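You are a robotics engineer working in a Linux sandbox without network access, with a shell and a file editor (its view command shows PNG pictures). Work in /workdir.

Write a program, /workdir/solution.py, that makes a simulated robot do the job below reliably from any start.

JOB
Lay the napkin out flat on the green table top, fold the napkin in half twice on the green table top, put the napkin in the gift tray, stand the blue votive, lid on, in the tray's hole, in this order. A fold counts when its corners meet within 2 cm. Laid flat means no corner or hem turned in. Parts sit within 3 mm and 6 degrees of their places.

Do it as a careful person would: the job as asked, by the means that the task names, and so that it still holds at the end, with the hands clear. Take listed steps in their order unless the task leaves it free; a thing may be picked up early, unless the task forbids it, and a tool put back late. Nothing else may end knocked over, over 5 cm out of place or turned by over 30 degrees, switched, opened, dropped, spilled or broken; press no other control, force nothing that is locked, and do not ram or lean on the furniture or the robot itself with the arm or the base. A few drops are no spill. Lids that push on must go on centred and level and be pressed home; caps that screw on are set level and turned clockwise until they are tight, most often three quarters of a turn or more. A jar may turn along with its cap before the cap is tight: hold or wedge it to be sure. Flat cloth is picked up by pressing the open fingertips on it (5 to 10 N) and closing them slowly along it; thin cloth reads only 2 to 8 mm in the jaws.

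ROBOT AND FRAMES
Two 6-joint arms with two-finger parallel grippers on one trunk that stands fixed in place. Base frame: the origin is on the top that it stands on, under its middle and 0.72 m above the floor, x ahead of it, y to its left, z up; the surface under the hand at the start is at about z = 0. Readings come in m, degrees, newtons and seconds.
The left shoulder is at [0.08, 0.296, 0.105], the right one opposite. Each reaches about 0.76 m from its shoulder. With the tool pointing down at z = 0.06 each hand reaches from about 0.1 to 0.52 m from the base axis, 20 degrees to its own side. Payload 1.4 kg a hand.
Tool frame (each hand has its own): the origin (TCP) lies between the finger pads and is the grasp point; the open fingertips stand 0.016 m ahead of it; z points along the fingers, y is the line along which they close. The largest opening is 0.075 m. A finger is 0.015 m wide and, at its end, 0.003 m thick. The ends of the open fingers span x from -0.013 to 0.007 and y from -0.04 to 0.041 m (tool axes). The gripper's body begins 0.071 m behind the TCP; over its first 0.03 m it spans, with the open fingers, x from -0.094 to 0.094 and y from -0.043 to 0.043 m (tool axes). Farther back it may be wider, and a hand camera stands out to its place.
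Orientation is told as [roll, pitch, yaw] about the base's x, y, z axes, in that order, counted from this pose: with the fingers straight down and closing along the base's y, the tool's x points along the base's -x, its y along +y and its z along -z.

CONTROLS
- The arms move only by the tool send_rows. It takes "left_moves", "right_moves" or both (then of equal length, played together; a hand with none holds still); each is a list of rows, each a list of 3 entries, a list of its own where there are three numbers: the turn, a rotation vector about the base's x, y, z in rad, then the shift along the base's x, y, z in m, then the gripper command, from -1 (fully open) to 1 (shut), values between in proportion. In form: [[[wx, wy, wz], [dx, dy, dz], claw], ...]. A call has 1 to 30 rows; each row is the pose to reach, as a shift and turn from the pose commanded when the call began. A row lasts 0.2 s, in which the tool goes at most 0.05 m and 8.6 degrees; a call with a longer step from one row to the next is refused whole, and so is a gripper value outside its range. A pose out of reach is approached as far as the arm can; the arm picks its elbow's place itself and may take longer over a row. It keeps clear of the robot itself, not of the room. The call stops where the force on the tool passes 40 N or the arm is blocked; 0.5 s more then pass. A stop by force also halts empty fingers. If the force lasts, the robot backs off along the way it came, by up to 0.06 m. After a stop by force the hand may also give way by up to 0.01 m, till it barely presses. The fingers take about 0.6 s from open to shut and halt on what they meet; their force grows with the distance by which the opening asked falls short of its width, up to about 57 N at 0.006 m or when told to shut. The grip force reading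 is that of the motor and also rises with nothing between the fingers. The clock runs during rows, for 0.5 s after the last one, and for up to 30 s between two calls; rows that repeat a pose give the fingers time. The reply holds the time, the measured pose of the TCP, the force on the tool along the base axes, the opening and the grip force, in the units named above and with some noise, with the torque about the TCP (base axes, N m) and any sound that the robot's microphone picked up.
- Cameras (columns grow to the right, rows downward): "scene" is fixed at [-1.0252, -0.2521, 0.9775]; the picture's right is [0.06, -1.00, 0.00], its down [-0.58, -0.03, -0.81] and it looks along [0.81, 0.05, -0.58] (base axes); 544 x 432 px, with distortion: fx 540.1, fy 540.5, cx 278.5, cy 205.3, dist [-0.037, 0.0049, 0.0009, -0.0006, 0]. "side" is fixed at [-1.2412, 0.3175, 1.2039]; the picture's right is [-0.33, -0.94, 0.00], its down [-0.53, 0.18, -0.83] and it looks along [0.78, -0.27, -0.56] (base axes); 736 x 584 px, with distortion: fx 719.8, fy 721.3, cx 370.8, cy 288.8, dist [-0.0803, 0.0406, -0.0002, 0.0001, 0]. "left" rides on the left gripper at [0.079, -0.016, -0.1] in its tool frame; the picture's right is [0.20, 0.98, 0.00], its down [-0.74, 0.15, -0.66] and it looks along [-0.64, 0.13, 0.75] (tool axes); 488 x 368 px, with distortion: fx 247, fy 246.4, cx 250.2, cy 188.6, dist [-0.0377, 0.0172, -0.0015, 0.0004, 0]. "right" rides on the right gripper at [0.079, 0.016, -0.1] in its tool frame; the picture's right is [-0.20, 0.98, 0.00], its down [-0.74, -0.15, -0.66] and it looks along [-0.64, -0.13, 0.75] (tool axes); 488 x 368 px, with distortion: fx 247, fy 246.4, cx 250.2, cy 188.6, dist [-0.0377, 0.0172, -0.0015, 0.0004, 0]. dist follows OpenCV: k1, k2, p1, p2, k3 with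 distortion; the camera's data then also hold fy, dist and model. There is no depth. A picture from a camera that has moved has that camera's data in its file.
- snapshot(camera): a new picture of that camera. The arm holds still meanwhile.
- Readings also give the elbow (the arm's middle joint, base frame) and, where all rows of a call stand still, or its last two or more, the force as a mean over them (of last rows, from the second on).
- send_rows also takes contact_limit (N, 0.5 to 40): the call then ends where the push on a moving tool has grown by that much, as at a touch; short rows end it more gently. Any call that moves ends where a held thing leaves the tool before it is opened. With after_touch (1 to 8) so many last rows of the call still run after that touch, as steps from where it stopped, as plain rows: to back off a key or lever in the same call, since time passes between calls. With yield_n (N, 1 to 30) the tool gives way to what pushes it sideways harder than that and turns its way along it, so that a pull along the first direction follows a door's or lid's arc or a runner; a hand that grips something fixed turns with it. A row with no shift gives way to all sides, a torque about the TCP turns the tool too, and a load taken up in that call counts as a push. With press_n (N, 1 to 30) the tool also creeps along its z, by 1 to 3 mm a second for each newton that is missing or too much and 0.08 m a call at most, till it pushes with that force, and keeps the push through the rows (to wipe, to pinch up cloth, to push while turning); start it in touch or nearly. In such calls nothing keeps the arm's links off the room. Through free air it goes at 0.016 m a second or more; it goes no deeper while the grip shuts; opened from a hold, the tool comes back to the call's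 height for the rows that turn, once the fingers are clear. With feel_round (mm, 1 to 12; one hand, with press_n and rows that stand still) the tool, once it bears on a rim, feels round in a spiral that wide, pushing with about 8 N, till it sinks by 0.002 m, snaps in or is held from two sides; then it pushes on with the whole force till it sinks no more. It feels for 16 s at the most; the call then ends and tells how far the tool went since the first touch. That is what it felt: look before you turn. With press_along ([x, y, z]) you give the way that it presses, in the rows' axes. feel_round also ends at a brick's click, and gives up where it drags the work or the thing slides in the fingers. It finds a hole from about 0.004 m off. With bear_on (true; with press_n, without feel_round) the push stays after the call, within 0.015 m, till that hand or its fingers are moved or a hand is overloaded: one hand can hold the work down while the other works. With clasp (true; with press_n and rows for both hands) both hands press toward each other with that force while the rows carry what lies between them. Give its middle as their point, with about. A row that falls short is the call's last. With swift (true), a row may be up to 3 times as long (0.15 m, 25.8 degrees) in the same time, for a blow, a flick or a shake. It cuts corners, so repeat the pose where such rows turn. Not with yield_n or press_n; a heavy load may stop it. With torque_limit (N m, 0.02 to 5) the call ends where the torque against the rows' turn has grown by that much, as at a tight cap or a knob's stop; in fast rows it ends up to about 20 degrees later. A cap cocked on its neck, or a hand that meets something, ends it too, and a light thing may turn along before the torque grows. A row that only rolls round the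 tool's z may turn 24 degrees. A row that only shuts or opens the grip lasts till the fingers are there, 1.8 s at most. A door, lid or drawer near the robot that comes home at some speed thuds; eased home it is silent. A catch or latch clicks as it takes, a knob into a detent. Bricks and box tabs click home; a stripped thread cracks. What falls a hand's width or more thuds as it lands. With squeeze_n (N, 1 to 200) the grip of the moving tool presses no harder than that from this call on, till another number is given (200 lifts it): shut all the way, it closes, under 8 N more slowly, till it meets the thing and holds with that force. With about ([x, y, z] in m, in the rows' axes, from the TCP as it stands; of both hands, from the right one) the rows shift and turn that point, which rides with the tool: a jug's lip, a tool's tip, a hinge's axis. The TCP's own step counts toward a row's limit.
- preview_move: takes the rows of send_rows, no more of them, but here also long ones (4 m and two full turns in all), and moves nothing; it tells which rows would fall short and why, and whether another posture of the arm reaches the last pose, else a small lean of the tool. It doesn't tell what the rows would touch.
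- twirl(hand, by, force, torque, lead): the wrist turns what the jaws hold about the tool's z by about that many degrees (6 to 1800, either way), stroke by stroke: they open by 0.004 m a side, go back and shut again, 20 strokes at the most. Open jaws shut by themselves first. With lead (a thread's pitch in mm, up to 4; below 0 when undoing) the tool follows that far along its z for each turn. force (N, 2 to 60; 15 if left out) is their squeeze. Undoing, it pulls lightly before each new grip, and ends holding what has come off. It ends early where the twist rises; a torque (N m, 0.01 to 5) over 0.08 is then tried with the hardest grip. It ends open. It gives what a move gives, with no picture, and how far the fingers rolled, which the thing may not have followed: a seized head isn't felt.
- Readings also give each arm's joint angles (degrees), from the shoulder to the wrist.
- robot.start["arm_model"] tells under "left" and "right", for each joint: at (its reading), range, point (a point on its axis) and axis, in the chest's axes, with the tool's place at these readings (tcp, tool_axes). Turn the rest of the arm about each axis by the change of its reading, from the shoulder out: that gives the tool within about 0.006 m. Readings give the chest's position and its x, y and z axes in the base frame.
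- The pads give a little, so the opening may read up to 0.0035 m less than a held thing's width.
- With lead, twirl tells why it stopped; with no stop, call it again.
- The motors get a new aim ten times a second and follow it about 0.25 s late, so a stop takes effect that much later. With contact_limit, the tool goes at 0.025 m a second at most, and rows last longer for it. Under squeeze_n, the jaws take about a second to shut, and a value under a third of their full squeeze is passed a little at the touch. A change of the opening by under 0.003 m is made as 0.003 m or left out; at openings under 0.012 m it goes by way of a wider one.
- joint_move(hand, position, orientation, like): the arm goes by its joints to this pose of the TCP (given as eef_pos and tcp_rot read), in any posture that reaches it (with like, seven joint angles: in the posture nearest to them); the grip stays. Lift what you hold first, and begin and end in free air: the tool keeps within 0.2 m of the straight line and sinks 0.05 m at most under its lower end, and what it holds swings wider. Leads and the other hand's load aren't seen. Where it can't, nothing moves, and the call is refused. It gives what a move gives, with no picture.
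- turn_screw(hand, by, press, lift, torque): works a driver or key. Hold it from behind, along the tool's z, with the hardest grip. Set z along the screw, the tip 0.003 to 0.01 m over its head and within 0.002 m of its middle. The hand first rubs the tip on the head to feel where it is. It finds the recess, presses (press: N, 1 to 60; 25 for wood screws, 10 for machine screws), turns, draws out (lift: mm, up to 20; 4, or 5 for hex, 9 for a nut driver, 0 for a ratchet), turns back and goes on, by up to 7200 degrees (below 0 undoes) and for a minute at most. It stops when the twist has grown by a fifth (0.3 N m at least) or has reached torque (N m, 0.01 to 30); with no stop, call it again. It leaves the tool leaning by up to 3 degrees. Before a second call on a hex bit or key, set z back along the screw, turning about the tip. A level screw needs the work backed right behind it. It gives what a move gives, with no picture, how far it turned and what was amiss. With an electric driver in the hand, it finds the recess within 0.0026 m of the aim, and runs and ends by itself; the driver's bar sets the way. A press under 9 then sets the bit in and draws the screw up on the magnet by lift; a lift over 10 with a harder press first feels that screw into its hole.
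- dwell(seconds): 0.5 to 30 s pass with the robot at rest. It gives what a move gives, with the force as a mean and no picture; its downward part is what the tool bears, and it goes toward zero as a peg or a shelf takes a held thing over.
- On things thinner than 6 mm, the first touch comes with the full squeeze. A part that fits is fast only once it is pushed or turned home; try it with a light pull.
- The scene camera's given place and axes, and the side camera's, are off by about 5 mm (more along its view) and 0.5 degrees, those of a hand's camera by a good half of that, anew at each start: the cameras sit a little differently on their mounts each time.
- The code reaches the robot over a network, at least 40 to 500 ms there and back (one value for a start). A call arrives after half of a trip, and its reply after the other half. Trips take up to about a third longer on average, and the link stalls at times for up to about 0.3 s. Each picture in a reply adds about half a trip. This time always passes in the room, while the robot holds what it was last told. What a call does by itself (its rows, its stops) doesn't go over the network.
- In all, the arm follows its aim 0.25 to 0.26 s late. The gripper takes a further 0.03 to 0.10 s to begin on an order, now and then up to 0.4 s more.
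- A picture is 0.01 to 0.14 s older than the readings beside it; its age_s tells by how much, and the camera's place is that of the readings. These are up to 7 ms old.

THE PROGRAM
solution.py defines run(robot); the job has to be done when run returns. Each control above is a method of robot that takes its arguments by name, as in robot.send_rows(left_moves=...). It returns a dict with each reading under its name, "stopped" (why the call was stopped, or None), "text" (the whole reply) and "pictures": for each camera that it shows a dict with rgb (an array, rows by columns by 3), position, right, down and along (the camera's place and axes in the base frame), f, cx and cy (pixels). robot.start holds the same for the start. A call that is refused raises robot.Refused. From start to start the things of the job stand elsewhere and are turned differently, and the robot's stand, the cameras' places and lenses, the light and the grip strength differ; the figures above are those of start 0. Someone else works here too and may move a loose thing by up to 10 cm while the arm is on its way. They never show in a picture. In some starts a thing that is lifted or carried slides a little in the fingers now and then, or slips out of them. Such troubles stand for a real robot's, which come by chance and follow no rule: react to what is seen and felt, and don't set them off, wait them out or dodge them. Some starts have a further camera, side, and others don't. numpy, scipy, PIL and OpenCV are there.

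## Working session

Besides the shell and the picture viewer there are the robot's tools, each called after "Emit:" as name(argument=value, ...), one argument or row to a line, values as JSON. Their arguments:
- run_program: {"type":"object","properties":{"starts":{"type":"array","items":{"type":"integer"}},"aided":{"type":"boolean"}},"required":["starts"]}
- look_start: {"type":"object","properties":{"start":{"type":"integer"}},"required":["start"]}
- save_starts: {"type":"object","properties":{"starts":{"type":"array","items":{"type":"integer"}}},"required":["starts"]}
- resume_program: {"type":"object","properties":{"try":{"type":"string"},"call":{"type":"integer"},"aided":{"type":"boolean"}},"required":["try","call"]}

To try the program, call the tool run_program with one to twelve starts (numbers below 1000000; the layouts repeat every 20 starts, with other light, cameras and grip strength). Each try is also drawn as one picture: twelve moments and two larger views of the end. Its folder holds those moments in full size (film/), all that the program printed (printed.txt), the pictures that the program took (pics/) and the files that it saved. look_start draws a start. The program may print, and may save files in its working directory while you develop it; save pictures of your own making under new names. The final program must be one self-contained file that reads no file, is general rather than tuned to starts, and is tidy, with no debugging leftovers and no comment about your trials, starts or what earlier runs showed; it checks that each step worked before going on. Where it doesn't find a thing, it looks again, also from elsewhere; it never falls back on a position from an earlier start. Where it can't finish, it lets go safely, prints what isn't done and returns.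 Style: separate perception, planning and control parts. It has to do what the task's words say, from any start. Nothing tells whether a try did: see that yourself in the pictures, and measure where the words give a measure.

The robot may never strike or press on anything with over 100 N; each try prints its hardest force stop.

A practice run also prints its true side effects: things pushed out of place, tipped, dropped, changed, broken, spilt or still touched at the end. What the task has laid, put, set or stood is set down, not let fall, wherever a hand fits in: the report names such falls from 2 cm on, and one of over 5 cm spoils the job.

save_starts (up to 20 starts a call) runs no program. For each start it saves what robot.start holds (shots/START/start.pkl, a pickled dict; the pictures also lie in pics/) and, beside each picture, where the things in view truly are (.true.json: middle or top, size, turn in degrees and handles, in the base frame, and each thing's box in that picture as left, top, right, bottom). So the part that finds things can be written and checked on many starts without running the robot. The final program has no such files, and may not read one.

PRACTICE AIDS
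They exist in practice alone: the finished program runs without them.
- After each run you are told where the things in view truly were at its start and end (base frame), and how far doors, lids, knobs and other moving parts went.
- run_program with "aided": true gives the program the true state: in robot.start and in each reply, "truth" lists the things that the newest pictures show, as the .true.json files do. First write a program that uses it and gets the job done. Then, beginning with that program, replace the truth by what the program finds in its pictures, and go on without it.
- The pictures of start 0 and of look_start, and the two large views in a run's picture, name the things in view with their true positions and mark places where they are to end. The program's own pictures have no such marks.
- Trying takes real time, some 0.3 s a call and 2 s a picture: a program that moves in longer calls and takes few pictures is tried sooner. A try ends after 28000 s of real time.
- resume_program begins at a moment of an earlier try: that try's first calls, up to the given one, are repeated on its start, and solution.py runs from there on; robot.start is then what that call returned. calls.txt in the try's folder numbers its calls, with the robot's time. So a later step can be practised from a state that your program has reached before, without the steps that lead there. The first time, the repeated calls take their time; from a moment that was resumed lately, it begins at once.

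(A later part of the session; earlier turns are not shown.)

```bash
cd /workdir; cat src/c_motion.py; cat lib/exp.py lib/x.py lib/dev.py
```

```text
class Move:
    """A goal for one hand: fingertip place, tool axes and opening; what is left out stays."""

    def __init__(self, point=None, axes=None, opening=None):
        self.point = None if point is None else np.asarray(point, float)
        self.axes, self.opening = axes, opening

    @classmethod
    def easy(cls, arm, point, yaw):
        """A move to the point with a yaw as near to that one as the wrist allows."""
        point = np.array(point, float)
        facing = arm.facing(point)
        return cls(point, arm.easy_axes(point, facing + np.clip(wrap(yaw - facing), -1.9, 1.9)))


class Motion:
    """Turns goals into rows, sends them and keeps track of what is commanded."""

    ROW_SHIFT, ROW_TURN, CALL_ROWS = 0.046, np.radians(8.2), 30
    SWIFT = 0.25        # above this speed, rows are three times as long

    def __init__(self, robot, model):
        self.robot = robot
        self.reply = robot.start
        chest = np.array(robot.start["chest position"])
        self.arms = {h: Arm(model[h], chest) for h in HANDS}
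        self.commanded = {h: self.read_joints(h) for h in HANDS}
        self.opening = {h: FULL_OPENING for h in HANDS}

    def reading(self, hand, name):
        return np.array(self.reply[f"{hand}_{name}"], float)

    def read_joints(self, hand):
        """The joint readings, refined by the TCP's reading, which has the finer steps."""
        chain = self.arms[hand].chain
        q = np.radians(self.reading(hand, "joint angles")[JOINTS])
        position, _, points, spins, _ = chain.state(q)
        J = np.cross(spins, position - points).T
        return q + J.T @ np.linalg.solve(J @ J.T + 0.005 * np.eye(3), self.reading(hand, "eef_pos") - position)

    def joints(self, hand):
        return self.read_joints(hand) + self.arms[hand].offset

    def aimed_joints(self, hand):
        return self.commanded[hand] + self.arms[hand].offset

    def tip(self, hand):
        return self.arms[hand].tip(self.joints(hand))

    def aim(self, hand):
        return self.arms[hand].tip(self.aimed_joints(hand))

    def balls(self, hand):
        return self.arms[hand].balls(self.aimed_joints(hand))

    def plan(self, goals, speed=0.18, least_rows=1, start=None):
        """Rows (true joint angles, opening) for each hand along straight legs through its goals,
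        and the worst miss on the way. The speed may be given for each leg."""
        goals = {h: g if isinstance(g, list) else [g] for h, g in goals.items()}
        latest = {h: self.aimed_joints(h) for h in HANDS} | (start or {})
        paths = {h: [(latest[h], self.opening[h])] for h in goals}
        wanted = {h: self.arms[h].tip(latest[h]) for h in goals}
        worst = 0.0
        for leg, pace in enumerate(np.broadcast_to(speed, max(len(g) for g in goals.values()))):
            legs, count, stride = {}, least_rows, 3 if pace > self.SWIFT else 1
            for hand, moves in goals.items():
                move = moves[leg] if leg < len(moves) else Move()
                point, axes = wanted[hand]
                end = (point if move.point is None else move.point, axes if move.axes is None else move.axes)
                axes_at, angle = self._swing(self.arms[hand], point, axes, *end)
                opening = paths[hand][-1][1]
                legs[hand] = (point, end[0], axes_at, opening, opening if move.opening is None else move.opening)
                count = max(count, np.linalg.norm(end[0] - point) / (0.2 * pace), 1.05 * angle / (stride * self.ROW_TURN))
                wanted[hand] = end
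            count, steps = int(np.ceil(count - 1e-6)), 2 * stride - 1       # long rows are solved in several steps
            for step in range(1, count * steps + 1):
                row, share = {}, step / (count * steps)
                for hand, (a, b, axes_at, open_a, open_b) in legs.items():
                    neighbour = self.arms[OTHER[hand]].balls(latest[OTHER[hand]])
                    latest[hand], miss = self.arms[hand].follow(a + (b - a) * share, axes_at(share), latest[hand], neighbour)
                    row[hand] = (latest[hand], open_a + (open_b - open_a) * share)
                    worst = max(worst, miss)
                if step % steps == 0:
                    self._append(paths, row, stride)
        return {h: p[1:] for h, p in paths.items()}, worst

    @staticmethod
    def _swing(arm, start, start_axes, end, end_axes):
        """The tool's axes along a leg, turning the way that the wrist's roll allows, and the angle."""
        def split(point, axes):
            tilt = unit(np.cross(-UP, axes[:, 2])) * np.arccos(np.clip(-axes[2, 2], -1, 1))
            facing = arm.facing(point)
            return tilt, facing + wrap(yaw_of(axes) - facing)
        (tilt_a, yaw_a), (tilt_b, yaw_b) = split(start, start_axes), split(end, end_axes)

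        def axes_at(share):
            return turn(tilt_a + (tilt_b - tilt_a) * share) @ tool_axes(yaw_a + (yaw_b - yaw_a) * share)
        return axes_at, float(np.hypot(np.linalg.norm(tilt_b - tilt_a), yaw_b - yaw_a))

    def _append(self, paths, row, stride=1):
        """Adds a row, in as many parts as the limits on one step ask for."""
        for parts in range(1, 200):
            shares = np.linspace(0, 1, parts + 1)
            steps = {h: np.array([paths[h][-1][0] + (q - paths[h][-1][0]) * s for s in shares]) for h, (q, _) in row.items()}
            poses = [self.arms[h].read_pose(steps[h]) for h in row]
            if all(np.linalg.norm(np.diff(p, axis=0), axis=1).max() <= stride * self.ROW_SHIFT
                   and np.linalg.norm(turn_vector(r[1:] @ np.swapaxes(r[:-1], 1, 2)), axis=1).max() <= stride * self.ROW_TURN
                   for p, r in poses):
                break
        for hand, (_, opening) in row.items():
            before = paths[hand][-1][1]
            paths[hand] += list(zip(steps[hand][1:], before + (opening - before) * shares[1:]))

    def play(self, paths, rest=0, slack=0.018, **options):
        """Sends the rows; returns why they were stopped, or None. The tools may end `slack` off their aims."""
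        paths = {h: p + [p[-1]] * rest for h, p in paths.items()}
        for first in range(0, len(next(iter(paths.values()))), self.CALL_ROWS):
            rows, part = {}, {h: p[first:first + self.CALL_ROWS] for h, p in paths.items()}
            for hand, path in part.items():
                arm = self.arms[hand]
                p0, r0 = arm.chain.pose(self.commanded[hand])
                poses = [(*arm.read_pose(q), opening) for q, opening in path]
                rows[f"{hand}_moves"] = [[turn_vector(r @ r0.T).tolist(), (p - p0).tolist(), claw_for(opening)]
                                         for p, r, opening in poses]
            self.reply = self.robot.send_rows(**rows, **options)
            stopped = self.reply["stopped"]
            for hand, path in part.items():
                self.commanded[hand] = path[-1][0] - self.arms[hand].offset
                self.opening[hand] = path[-1][1]
                if "press_n" not in options and not stopped and self._astray(hand) > slack:
                    stopped = "fell short"
                if self.reply["stopped"] or "out of reach" in self.reply["text"]:
                    self.commanded[hand] = self.read_joints(hand)
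                elif "press_n" in options:
                    self._keep_height(hand)
            if stopped:
                return stopped
        return None

    def _keep_height(self, hand):
        """A press leaves the command at the height where the tool has come to bear."""
        arm, (point, axes) = self.arms[hand], self.aim(hand)
        q = arm.follow(at_height(point, self.tip(hand)[0][2]), axes, self.aimed_joints(hand), None)[0]
        self.commanded[hand] = q - arm.offset

    def _astray(self, hand):
        (point, axes), (aim, aim_axes) = self.tip(hand), self.aim(hand)
        return max(np.linalg.norm(point - aim), 0.18 * np.linalg.norm(turn_vector(axes @ aim_axes.T)))

    def leading(self, hand, point, axes):
        """A move that brings the hand there although its soft joints lag as they do now."""
        (tip, tip_axes), (aim, aim_axes) = self.tip(hand), self.aim(hand)
        return Move(point + at_height(aim - tip, 0.0), aim_axes @ tip_axes.T @ axes)

    def go(self, goals, speed=0.18, least_rows=1, **options):
        """Moves the fingertips along straight legs."""
        paths, miss = self.plan(goals, speed, least_rows)
        if np.max(speed) > self.SWIFT:
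            options["swift"] = True
        return "out of reach" if miss > options.get("slack", 0.015) else self.play(paths, **options)

    def travel(self, postures, opening=None, floor=0.085):
        """Moves hands through free air to postures, by a new way if they are held up. Returns why they did not get there."""
        for berths in ((0.035, 0.012), (0.05, 0.035, 0.012)):
            stopped = self._travel(postures, opening, floor, berths)
            self.commanded.update({h: self.read_joints(h) for h in postures if self._astray(h) > 0.006})
            if stopped != "fell short":
                break
        return stopped

    def _travel(self, postures, opening, floor, berths):
        """The hands rise first if they are low, and move at the same time where that is safe."""
        low = {h: self.arms[h].off_foot(self.aim(h)[0]) for h in postures if self.aim(h)[0][2] < floor}
        rises = {h: [Move(point + UP * 0.008), Move(at_height(point, floor + 0.01))] for h, point in low.items()}
        rises = rises and self.plan(rises, speed=0.22)[0]
        latest = {h: rises[h][-1][0] if h in rises else self.aimed_joints(h) for h in HANDS}
        for berth, order in itertools.product(berths, itertools.permutations(postures)):
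            paths = self._in_turn(order, dict(latest), postures, opening, floor, berth)
            if paths:
                break
        else:
            return "no way"
        if len(paths) == 2:
            (first, lead), (second, follow) = paths.items()
            for delay in range(0, len(lead) + 2, 2):
                paths = self._padded({first: lead, second: follow[:1] * delay + follow})
                q, others = (np.array([row[0] for row in paths[h]]) for h in (first, second))
                room = self.arms[first].room_beside(q, self.arms[second].balls(others))
                if room.min() > min(room[0], room[-1], berth) - 0.003:
                    break
        count = len(next(iter(rises.values()), []))
        return self.play({h: rises.get(h, path[:1] * count) + path[1:] for h, path in paths.items()}, rest=1)

    def _in_turn(self, order, latest, postures, opening, floor, berth):
        """The rows by which the hands reach their postures one after the other; None if there is no way."""
        paths = {h: [(latest[h], self.opening[h])] for h in order}
        for hand in order:
            neighbour = self.arms[OTHER[hand]].balls(latest[OTHER[hand]])
            route = self.arms[hand].route(latest[hand], postures[hand], neighbour, floor, berth)
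            if route is None:
                return None
            for via in route:
                self._append(paths, {hand: (via, self.opening[hand] if opening is None else opening)})
            latest[hand] = postures[hand]
        return paths

    @staticmethod
    def _padded(paths):
        count = max(len(path) for path in paths.values())
        return {h: path + path[-1:] * (count - len(path)) for h, path in paths.items()}
"""development wrappers: logging of every step"""
from dev import *
import dev
L,Rr=HANDS
class Spy:
    def __init__(s,rb): s.rb=rb;s.start=rb.start;s.Refused=rb.Refused;s.n=0
    def __getattr__(s,k):
        f=getattr(s.rb,k)
        def g(**o):
            r=f(**o);s.n+=1
            st=r.get('stopped');short=[l for l in r.get('text','').split('\n') if 'short' in l or 'keep' in l or 'sound' in l.lower()]
            if (st and 'contact_limit' not in o) or short: log('   !',k,r.get('clock'),(st or '')[:160],[x[:200] for x in short])
            return r
        return g
def wrapm(obj,name,after,before=None):
    f=getattr(obj,name)
    def g(*a,**k):
        if before:before(*a,**k)
        r=f(*a,**k)
        if after:after(r,*a,**k)
        return r
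    setattr(obj,name,g)
def mm(x):return (1000*np.asarray(x)).round().astype(int).tolist()
def spread_of(P): return round(1000*cdist(P[:,:2],P[:,:2]).max())
def fold_gaps(P):
    d=np.linalg.norm(P[:,:2]-np.roll(P,-1,0)[:,:2],axis=1);return mm(d[::2] if d[::2].sum()<d[1::2].sum() else d[1::2])
def setup(robot,resume=None):
    st=robot.start;spy=Spy(robot);m=Motion(spy,MODEL)
    if st['clock']>0:
        K=pickle.load(open(f'/workdir/runs/{resume}/calib.pkl','rb'))
        for h in HANDS:
            o=m.reply[h+'_opening'];m.opening[h]=0 if o<.012 else o
        e=DevEyes.__new__(DevEyes);e.motion=m;e.shots=[];e.tag='';e.truth=st.get('truth');e.tints,room,e.calibration=K
        e.cameras=e.calibration.cameras;e.room=Room(room.table_back,[a.chain.foot for a in m.arms.values()])
        for h,a in e.calibration.arms.items():m.arms[h].offset,m.arms[h].base,m.arms[h].room=a.offset,a.base,e.room
        e.calibration.arms=m.arms
    else: e=DevEyes(m,st)
    J=Job(m,e);H=J.hands;P=J.parts;n=[0];clock=lambda:f"t{m.reply['clock']:.0f} #{spy.n}";K={};J.K=K;J.clock=clock
    def tr(r,c):
        for t in e.truth or []:
            if 'centre' in t:K[t['name'][-3:]]=t
    wrapm(e,'picture',tr)
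    def pre(*a,**k): e.tag=f's{n[0]}';n[0]+=1
    def sv(M,*a,**k):
        pickle.dump((e.tints,e.room,e.calibration),open('calib.pkl','wb'));T=K.get('kin');cs=M.corners();out=[]
        for c in cs:
            t='-'
            if T:
                Q=np.array(T['own_corners']);G=c.eye+(Q-c.eye)*((c.eye[2]-.001)/(c.eye[2]-Q[:,2:]));d=np.linalg.norm(G[:,:2]-c.point,axis=1)
                if d.min()<.012:t=int(d.argmin())
            if c.score>.2 or t!='-':out.append(f"{c.score:.2f}{'W' if c.hem else 'O'}{c.hemmed_side}:{t}")
        box=M.quadrangle()
        log('SURVEY',e.tag,clock(),'views',len(M.views),'area %.2f'%(M.area/SIDE**2),mm(np.linalg.norm(box-np.roll(box,-1,0),axis=1)),T and T['lies_open'],*out)
        if T:Q=np.array(T['own_corners']);log('    true',mm(Q),mm(np.linalg.norm(Q-np.roll(Q,-1,0),axis=1)),spread_of(Q))
        e.tag='close'
    wrapm(J,'survey',sv,pre)
    def pl(r,ps,*a):
        for h,p in ps.items():log('   pinch',h[0],clock(),mm(p.place),'lean %.0f yaw %.0f'%(np.degrees(np.arcsin(p.axes[2,0])),np.degrees(yaw_of(p.axes))),'tip',mm(m.tip(h)[0]),m.reply[h+'_opening'],'tilt',tilt(h),'OK' if r else 'FAIL')
    wrapm(H,'pinch',lambda r,ps,*a,**k:pl(r,ps))
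    def tilt(h):return round(float(np.degrees(np.arcsin(m.tip(h)[1][2,1]))),1)
    def td(r,ps):
        for h,p in ps.items():log('   down',h[0],'miss',(1000*(m.tip(h)[0]-tip_over(p.place,.006,p.axes))).round(1).tolist(),'lead',mm(m.aim(h)[0]-tip_over(p.place,.006,p.axes))[:2],'tilt',tilt(h))
    wrapm(H,'touch_down',td)
    def la0(h,p,*a):p.was=p.place.copy()
< truncated lines 275-317 >
...t *
def nap(e,cam='scene'):
    e.picture(cam);T=e.nap();P=np.array(T['own_corners']);log('TRUTH',e.tag,e.motion.reply['clock'],T['lies_open'],(1000*P).round().astype(int).tolist());return P
def drag(J,strokes,force=3,yaws=None):
    m,H=J.motion,J.hands
    for h,(a,b) in strokes.items():
        p=at_height(a,.05);arm=m.arms[h];ax=arm.easy_axes(p,arm.facing(p) if yaws is None else yaws[h])
        q,_=arm.follow(p+UP*.04,ax,arm.reach(p,ax[None])[0][0],m.balls(OTHER[h]));m.travel({h:q},0.0,floor=.06)
    m.go({h:Move(at_height(a,.014)) for h,(a,b) in strokes.items()},speed=.12)
    H.touch_down({h:a for h,(a,b) in strokes.items()})
    H.press({h:[Move(at_height(b,m.aim(h)[0][2]))] for h,(a,b) in strokes.items()},force)
    for h in strokes:say(m,h,'dragged')
    m.go({h:Move(m.aim(h)[0]+UP*.06) for h in strokes},speed=.12)
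def view(J,tag,h,c,r):
    J.eyes.tag=tag;J.eyes.look({h:disc_points(c,r)});T=J.eyes.nap();P=np.array(T['own_corners']);log('TRUTH',tag,J.motion.reply['clock'],T['lies_open'],(1000*P).round().astype(int).tolist());return P
def grip_at(J,h,hold,yaw):
    g=Grips(J.motion.arms[h],hold,np.array([yaw]),None);return g.q[0]
def corner_hold(P,i,margin=.01):
    inw=unit(unit(P[(i+1)%4]-P[i])+unit(P[(i-1)%4]-P[i]));return Hold(P[i],bearing(inw),0,margin)
def shot(J,tag,*hs):
    J.eyes.tag=tag
    for h in hs:J.eyes.picture(h)
    T=J.eyes.nap();P=np.array(T['own_corners']);log('TRUTH',tag,J.motion.reply['clock'],T['lies_open'],(1000*P).round().astype(int).tolist());J.eyes.tag='close';return P
def post(J,h,p,ax):
    q,ok=J.motion.arms[h].reach(at_height(p,.004),ax[None]);assert ok[0],(h,p);return q[0]
def iron(J,h,corner,inw,yaw,depth=.05,force=3):
    m,H=J.motion,J.hands;a=corner+depth*heading(inw);ax=tool_axes(yaw);q=post(J,h,a,ax)
    above,_=m.arms[h].follow(at_height(a,.08),ax,q,m.balls(OTHER[h]));m.travel({h:above},0.0,floor=.07)
    m.go({h:Move(at_height(a,.012),ax)},speed=.12);H.touch_down({h:a});z=m.aim(h)[0][2]
    H.press({h:[Move(at_height(a-s*.0375*heading(inw),z),opening=.075*s) for s in(.33,.66,1)]},force);say(m,h,'ironed')
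    m.go({h:Move(m.aim(h)[0]+UP*.08)},speed=.15)
def mid_pinch(J,pts,axs,opening=.036,force=6):
    m,H=J.motion,J.hands
    for h in pts:
        q=post(J,h,pts[h],axs[h]);above,miss=m.arms[h].follow(at_height(pts[h],.08),axs[h],q,m.balls(OTHER[h]));m.travel({h:above},opening,floor=.07)
    m.go({h:Move(at_height(pts[h],.014),axs[h]) for h in pts},speed=.12)
    for h in pts:H.touch_down({h:pts[h]})
    H.press({h:[Move(opening=opening/2),Move(opening=0)] for h in pts},force)
    for h in pts:say(m,h,'pinched')

def both_views(J,tag,c=(.215,0),r=.16):
    J.eyes.tag=tag;J.eyes.look({h:np.array([[c[0]+a*r,c[1]+SIGN[h]*b*r,0] for a,b in[(-1,0),(-1,.5),(-1,1),(-.5,1),(0,1),(.5,1),(1,1),(1,.5),(1,0),(0,.3)]]) for h in HANDS})
    T=J.eyes.nap();P=np.array(T['own_corners']);log('TRUTH',tag,J.motion.reply['clock'],T['lies_open'],(1000*P).round().astype(int).tolist(),(1000*np.linalg.norm(P-np.roll(P,1,0),axis=1)).round());J.eyes.tag='close';return P
def press(J,moves,force,settle=5,**o):
    m=J.motion;paths,_=m.plan(moves,least_rows=3)
    return m.play({h:[(m.aimed_joints(h),m.opening[h])]*settle+p for h,p in paths.items()},rest=1,press_n=force,press_along=[0,0,-1],**o)
def pinch2(J,starts,ends,axs,opening=.036,force=6,**o):
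    m=J.motion;qs={}
    for h in starts:
        qs[h],_=m.arms[h].follow(at_height(starts[h],.07),axs[h],post(J,h,starts[h],axs[h]),None)
    m.travel(qs,opening,floor=.06)
    m.go({h:[Move(tip_over(starts[h],.02,axs[h]),axs[h]),Move(tip_over(starts[h],.006,axs[h]))] for h in starts},speed=.12,least_rows=2)
    for h in starts:say(m,h,'down')
    press(J,{h:[Move(m.aim(h)[0]+at_height(ends[h]-starts[h],0)*s,opening=opening*(1-s)) for s in(.5,1)] for h in starts},force,**o)
    for h in starts:say(m,h,'pinched')
def lean_axes(yaw,apart,toward):
    """lean `apart` about the closing axis, then lean toward"""
    return turn([toward[1],-toward[0],0.])@turn(yaw*UP)@TOOL_DOWN@turn([0,apart,0])
def fold1(J,P,bias=.003):
    m=J.motion
    a,b=(P[1]+P[2])/2,(P[0]+P[3])/2;d=unit(a-b);line=bearing(d);near=heading(line+np.pi/2)
    pts={L:a-.018*d+bias*near,Rr:b+.018*d+bias*near};yaws={L:line-np.pi,Rr:line};AP=-.2
    pinch2(J,pts,pts,{h:lean_axes(yaws[h],AP,(0,0)) for h in HANDS})
    t={h:m.tip(h)[0] for h in HANDS};c0=(t[L]+t[Rr])[:2]/2;half=np.linalg.norm(t[L]-t[Rr])/2+.003
    def at(c,z,sw=0,lean=0):
        return {h:Move(at_height(c+SIGN[h]*half*heading(line+sw),z),lean_axes(yaws[h]+sw,AP,heading(line+sw-np.pi/2)*lean)) for h in HANDS}
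    def thru(*st,**o):return m.go({h:[s[h] for s in st] for h in HANDS},**o)
    sw=R(90)-line;X=lambda x:np.array([x,0.])
    thru(at(c0,.1),at(X(.25),.165,sw,.3),at(X(.335),.16,sw,.6),speed=.15,rest=2);shot(J,'top',L)
    thru(at(X(.30),.125,sw,.6),at(X(.175),.025,sw,.3),at(X(.15),.012,sw,0),speed=.15)
    return half
def fold2(J,c,yaw=0,bias=.007,op=.06):
    m=J.motion;c=np.array(c)+[0,bias]
    pinch2(J,{Rr:c},{Rr:c},{Rr:tool_axes(yaw)},opening=op)
def tighten(J,hs):
    m=J.motion
    for _ in range(3):
        weak=[h for h in hs if m.reading(h,'gripper_force')<35]
        if not weak:break
        m.play({h:[(m.aimed_joints(h),o) for o in(.00375,0,0)] for h in weak})
        for h in weak:say(m,h,'tightened')
def box_of(J,v,c):
    M=ClothMap(c,.25,J.eyes.open_table);M.add(v);b,f=M.rectangle();log('box',(1000*b).round().tolist(),round(f,2),(1000*np.linalg.norm(b-np.roll(b,1,0),axis=1)).round());return b
import os
def variant(name):
    n=0
    while True:
        try: os.makedirs(f'/workdir/data/var/{name}/{n}');log('VARIANT',n);return n
        except FileExistsError: n+=1
def pair_at(c,line,half,z,apart,tilt=0,yawoff=None):
    """hands on a line through c; left at the + end. tilt: fingers point to the right of the line"""
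    out={}
    for h in HANDS:
        g=lambda v:v[h] if isinstance(v,dict) else v
        yaw=line-(np.pi if h==L else 0)+(g(yawoff) if yawoff else 0)
        out[h]=Move(at_height(np.asarray(c)+SIGN[h]*half*heading(line),z),lean_axes(yaw,-g(apart),heading(line-np.pi/2)*g(tilt)))
    return out
def thru(m,*st,**o):
    r=m.go({h:[s[h] for s in st] for h in HANDS},**o)
    if r:log('thru',r)
def report(m,tag,want=None):
    log(tag,'room %.3f'%m.arms[L].room_beside(m.aimed_joints(L),m.balls(Rr)),*[f"{h[0]} {m.aim(h)[0]} z{m.aim(h)[1][:,2]} q{np.degrees(m.aimed_joints(h)).round().astype(int)} dev{np.degrees(np.linalg.norm(turn_vector(want[h].axes@m.aim(h)[1].T))).round() if want else ''}" for h in HANDS])
def at_pt(m,h,p,yaw,extra=(0,0)):
    """easy axes plus an extra lean"""
    p=np.array(p,float);ax=m.arms[h].easy_axes(p,yaw);return Move(p,turn([extra[1],-extra[0],0.])@ax)
def unpinch(J,shifts,opening=.05,force=3):
    m=J.motion
    press(J,{h:[Move(m.aim(h)[0]+at_height(d,0)*opening/2*s,opening=opening*s) for s in(.4,.7,1)] for h,d in shifts.items()},force)
    m.go({h:Move(m.aim(h)[0]+UP*.05) for h in shifts},speed=.15)
def tight2(J,h,fake=False):
    m=J.motion
    for k in range(3):
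        if fake or m.reading(h,'opening')<.004:return True
        o=m.reading(h,'opening')+.003+.003*k
        m.go({h:[Move(m.aim(h)[0]+UP*.001,opening=o),Move(opening=0)]},least_rows=2);say(m,h,'tightened')
    return m.reading(h,'opening')<.004
def saved_map(J,run,tag):
    M=ClothMap([.2,0],.4,J.eyes.open_table)
    for s in load_shots(run):
        if s['tag']==tag and s['cam']!='scene':M.add(view_of(s))
    return M
def truth(J,tag,cam='scene'):
    J.eyes.tag=tag;J.eyes.picture(cam);T=J.eyes.nap();P=np.array(T['own_corners']);J.eyes.tag='close'
    log('  TRUTH',tag,J.clock(),T['lies_open'],mm(P),mm(np.linalg.norm(P-np.roll(P,-1,0),axis=1)),'tips',mm(J.motion.tip(L)[0]),mm(J.motion.tip(Rr)[0]));return P
def comb_steps(J,c,M,tag):
    m,H,h=J.motion,J.hands,c.hand
    log('COMB',h,mm(c.flaw.vertex),mm(c.flaw.depth),'ear',mm(c.ear));H.park(OTHER[h])
    if not H.pinch({h:c.pinch},None,tries=2):return
    truth(J,tag+'p',h)
    for i,mv in enumerate(c.sweep(m.aim(h)[0])):m.go({h:mv},speed=.05);truth(J,tag+'s%d'%i,h)
    H.press({h:c.wipe(m.aim(h)[0])},H.RELEASE_PRESS,speed=.07);truth(J,tag+'w',h)
class Vault:
    def __init__(s,vertex,u,d,arms,extra=.006,top=45):
        s.u,s.d,s.L,s.top=u,d,d+extra,np.radians(top);s.pin=vertex+(2*d+extra)*u;s.o=s.L+.009;s.cost=np.inf
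        for hand,arm in arms.items():
            for side,off in itertools.product((-1,1),np.radians([0,15,-15,30,-30])):
                yaw=bearing(u)+off+side*np.pi/2;s.u=heading(bearing(u)+off)
                for lean in np.radians([0,10,-10,20,-20,30,-30,38,-38,45,-45]):
                    base=turn(yaw*UP)@TOOL_DOWN@turn([0,lean,0]);s.try_base=base
                    ms=[s.at(t,s.o,0,base=base) for t in(0,s.top)]
                    q,ok=arm.reach(np.array([m.point for m in ms]),np.array([m.axes for m in ms]));cl=arm.clearance(q,None)
                    c=(lean/.4)**2+(off/.3)**2+.3*np.max(q[:,5]/1.75)**4+40*max(.01-cl.min(),0)
                    if ok.all() and cl.min()>.001 and abs(q[0,5]-q[1,5])<1.5 and c<s.cost and np.linalg.norm(ms[0].point[:2]-arm.chain.foot)>.153:s.cost,s.hand,s.base,best=c,hand,base,s.u
        if np.isfinite(s.cost):s.off=np.degrees(wrap(bearing(best)-bearing(u)));s.u=best
    def at(s,tilt,opening,shift,z=.002,base=None):
        base=s.base if base is None else base;u=at_height(s.u,0)
        Rt=turn(tilt*np.cross(UP,u));y=Rt@-u
        return Move(tip_over(s.pin+shift*s.u,z,base)+y*opening/2,Rt@base,opening)
    def start(s):
        m=s.at(-.05,s.o,0);return Pinch(s.pin-s.u*s.o/2,m.axes,s.o)
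def vault_steps(J,v,tag,look=True,force=3):
    m,H,h=J.motion,J.hands,v.hand;H.park(OTHER[h]);R_=np.radians
    if not H.come_down({h:v.start()},None):log('no way');return
    lead=m.aim(h)[0]-v.at(-.05,v.o,0).point;lead_ax=m.aim(h)[1]@v.at(-.05,v.o,0).axes.T
    def step(t,*poses):
        nonlocal lead
        ms=[v.at(*p) for p in poses];H.press({h:[Move(x.point+lead,lead_ax@x.axes,x.opening) for x in ms]},force,least_rows=1)
        lead=m.aim(h)[0]-ms[-1].point
        if look:truth(J,tag+t,h);log('      tilt %.0f'%np.degrees(np.arcsin(abs(m.tip(h)[1][2,1]))),m.reply[h+'_opening'],'pin',mm(m.tip(h)[0]+m.tip(h)[1][:,1]*np.sign(m.tip(h)[1][:2,1]@v.u)*m.reply[h+'_opening']/2),mm(v.pin))
    o1=max(v.L-.005,.012)
    step('a',(0,o1+.004,0),(R_(5),o1,0))
    step('b',(v.top/2,o1,0),(v.top,o1,0))
    step('c',(v.top*.7,o1,v.d*.4),(R_(15),o1,v.d))
    step('d',(R_(4),o1+.004,v.d+.004),(R_(2),o1+.016,v.d+.004),(R_(2),o1+.03,v.d+.004))
def true_tucks(J,M,least=.005):
    Q=np.array(J.K['kin']['own_corners']);box=M.quadrangle();out=[]
    for p in Q:
        k=np.argmin(np.linalg.norm(box-p[:2],axis=1));off=p[:2]-box[k];inw=unit(unit(box[(k+1)%4]-box[k])+unit(box[k-1]-box[k]))
        log('   corner',k,mm(box[k]),'off',mm(off@inw),mm(off@left_of(inw)),'z',mm(p[2]))
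        if off@inw>2*least:out.append((k,box[k],unit(unit(off)+.5*inw),np.linalg.norm(off)/2,p[2]))
    return out
def flip_spread(J,M,across=False,x=.126):
    cs=M.square_corners();holds=Hold.at_corner(cs[1],0),Hold.at_corner(cs[2],1)
    if across:
        for h in holds:h.care=-2.5
    lay=Lay([x,0.],.5,1);lay.line,lay.hands=np.pi/2,HANDS[::-1]
    s=Spread(holds,SIDE,1.,[lay],True);s.plan(J.motion.arms);return s
def flip(J,s,M):
    H,m=J.hands,J.motion
    log('FLIP cost %.1f'%s.carry.cost,[(round(np.degrees(yaw_of(p.axes))),round(np.degrees(np.arcsin(p.axes[2,0])))) for d in(s.carry.take,s.carry.lay) for p in d.values()])
    if not H.pinch(s.carry.take,M):H.put_down(s.carry.take);return False
    hang=Hang(s,m.arms,{h:m.aim(h) for h in HANDS});hang.SWEEP=.004
    if H.hang_up(hang) and H.lay_down(hang):
        return True
    H.put_down(s.carry.take);return False
def true_wipes(J,M,least=.0085):
    m=J.motion;Q=np.array(J.K['kin']['own_corners']);box=M.quadrangle();n=0
    for i,p in enumerate(Q):
        k=np.argmin(np.linalg.norm(box-p[:2],axis=1));inw=unit(unit(box[(k+1)%4]-box[k])+unit(box[k-1]-box[k]))
        if p[2]>least or (p[:2]-box[k])@inw>.012:
            w=Wipe(Flaw(box[k],inw,max((p[:2]-box[k])@inw,0)*.8),m.arms);log('WIPE',i,mm(p),mm(box[k]),'cost %.1f'%w.cost)
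            if w.cost<8:J.hands.wipe(w,None);n+=1
    return n
def near_spread(J,M,lay):
    cs=M.square_corners();s=Spread((Hold.at_corner(cs[3],0),Hold.at_corner(cs[0],1)),SIDE,1.,[lay],True);s.plan(J.motion.arms);return s
def do_wipes(J,M,which=range(4),tag='v'):
    n=0;box=M.quadrangle()
    for f in M.flaws():
        k=np.argmin(np.linalg.norm(box-f.vertex,axis=1))
        if k in which:
            w=Wipe(f,J.motion.arms);log('WIPE',k,mm(f.vertex),mm(f.depth),'cost %.1f'%w.cost)
            if w.cost<8:J.hands.wipe(w,None);truth(J,tag,w.hand);n+=1
    return n
def shift_by(J,h,start,shift,yaw,opening=.07):
    m,H=J.motion,J.hands;p=Pinch(np.array(start),tool_axes(yaw),opening);H.park(OTHER[h])
    if H.come_down({h:p},None):H.press({h:Move(m.aim(h)[0]+at_height(shift,0))},H.RELEASE_PRESS,speed=.07)
import pickle, glob, numpy as np, builtins, time, copy
for f in sorted(glob.glob('/workdir/src/[a-y]_*.py')): exec(compile(open(f).read(),f,'exec'))
np.set_printoptions(precision=3,suppress=True,linewidth=170)
S0=pickle.load(open('/workdir/shots/0/start.pkl','rb'));MODEL=S0['arm_model']
R=np.radians
def log(*a,**k):
    with open('log.txt','a') as f: builtins.print(*a,file=f,**k)
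def slim(r): return {k:v for k,v in r.items() if k not in('pictures','text','arm_model','truth')}
class DevEyes(Eyes):
    """saves every prepared view"""
    def __init__(s,m,start): s.shots=[];s.tag='start';s.truth=start.get('truth');super().__init__(m,start)
    def picture(s,c):
        r=s.motion.robot.snapshot(camera=c);s.truth=r.get('truth');return s._prepare(c,r['pictures'][c])
    def _prepare(s,c,p):
        v=super()._prepare(c,p)
        rec=dict(cam=c,tag=s.tag,pic=p,truth=s.truth,state=slim(s.motion.reply),place=v.place,axes=v.axes,free=np.packbits(v.free),tint=v.colours.tint)
        with open('shots.pkl','ab') as f: pickle.dump(rec,f)
        v.index=len(s.shots);s.shots.append(1);return v
    def nap(s):
        for t in s.truth or []:
            if t['name']=='napkin':return t
def load_shots(run):
    out=[]
    with open(f'/workdir/runs/{run}/shots.pkl','rb') as f:
        while True:
            try: out.append(pickle.load(f))
            except EOFError: break
    return out[0] if isinstance(out[0],list) else out
def view_of(s):
    v=View(s['pic'])
    if 'place' in s:
        v.place,v.axes=s['place'],s['axes'];v.free=np.unpackbits(s['free'])[:v.free.size].reshape(v.free.shape)>0
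    v.colours=Colours(v,s.get('tint'));return v
def truth_of(s,name='napkin'):
    for t in s['truth'] or []:
        if t['name']==name and 'centre' in t:return t
def say(m,h,tag=''):
    L=m.reply;log(tag,h,L['clock'],'aim',m.aim(h)[0],'tip',m.tip(h)[0],'F',L[h+'_force'],'open',L[h+'_opening'],L[h+'_gripper_force'],(L['stopped'] or '')[:70])
```

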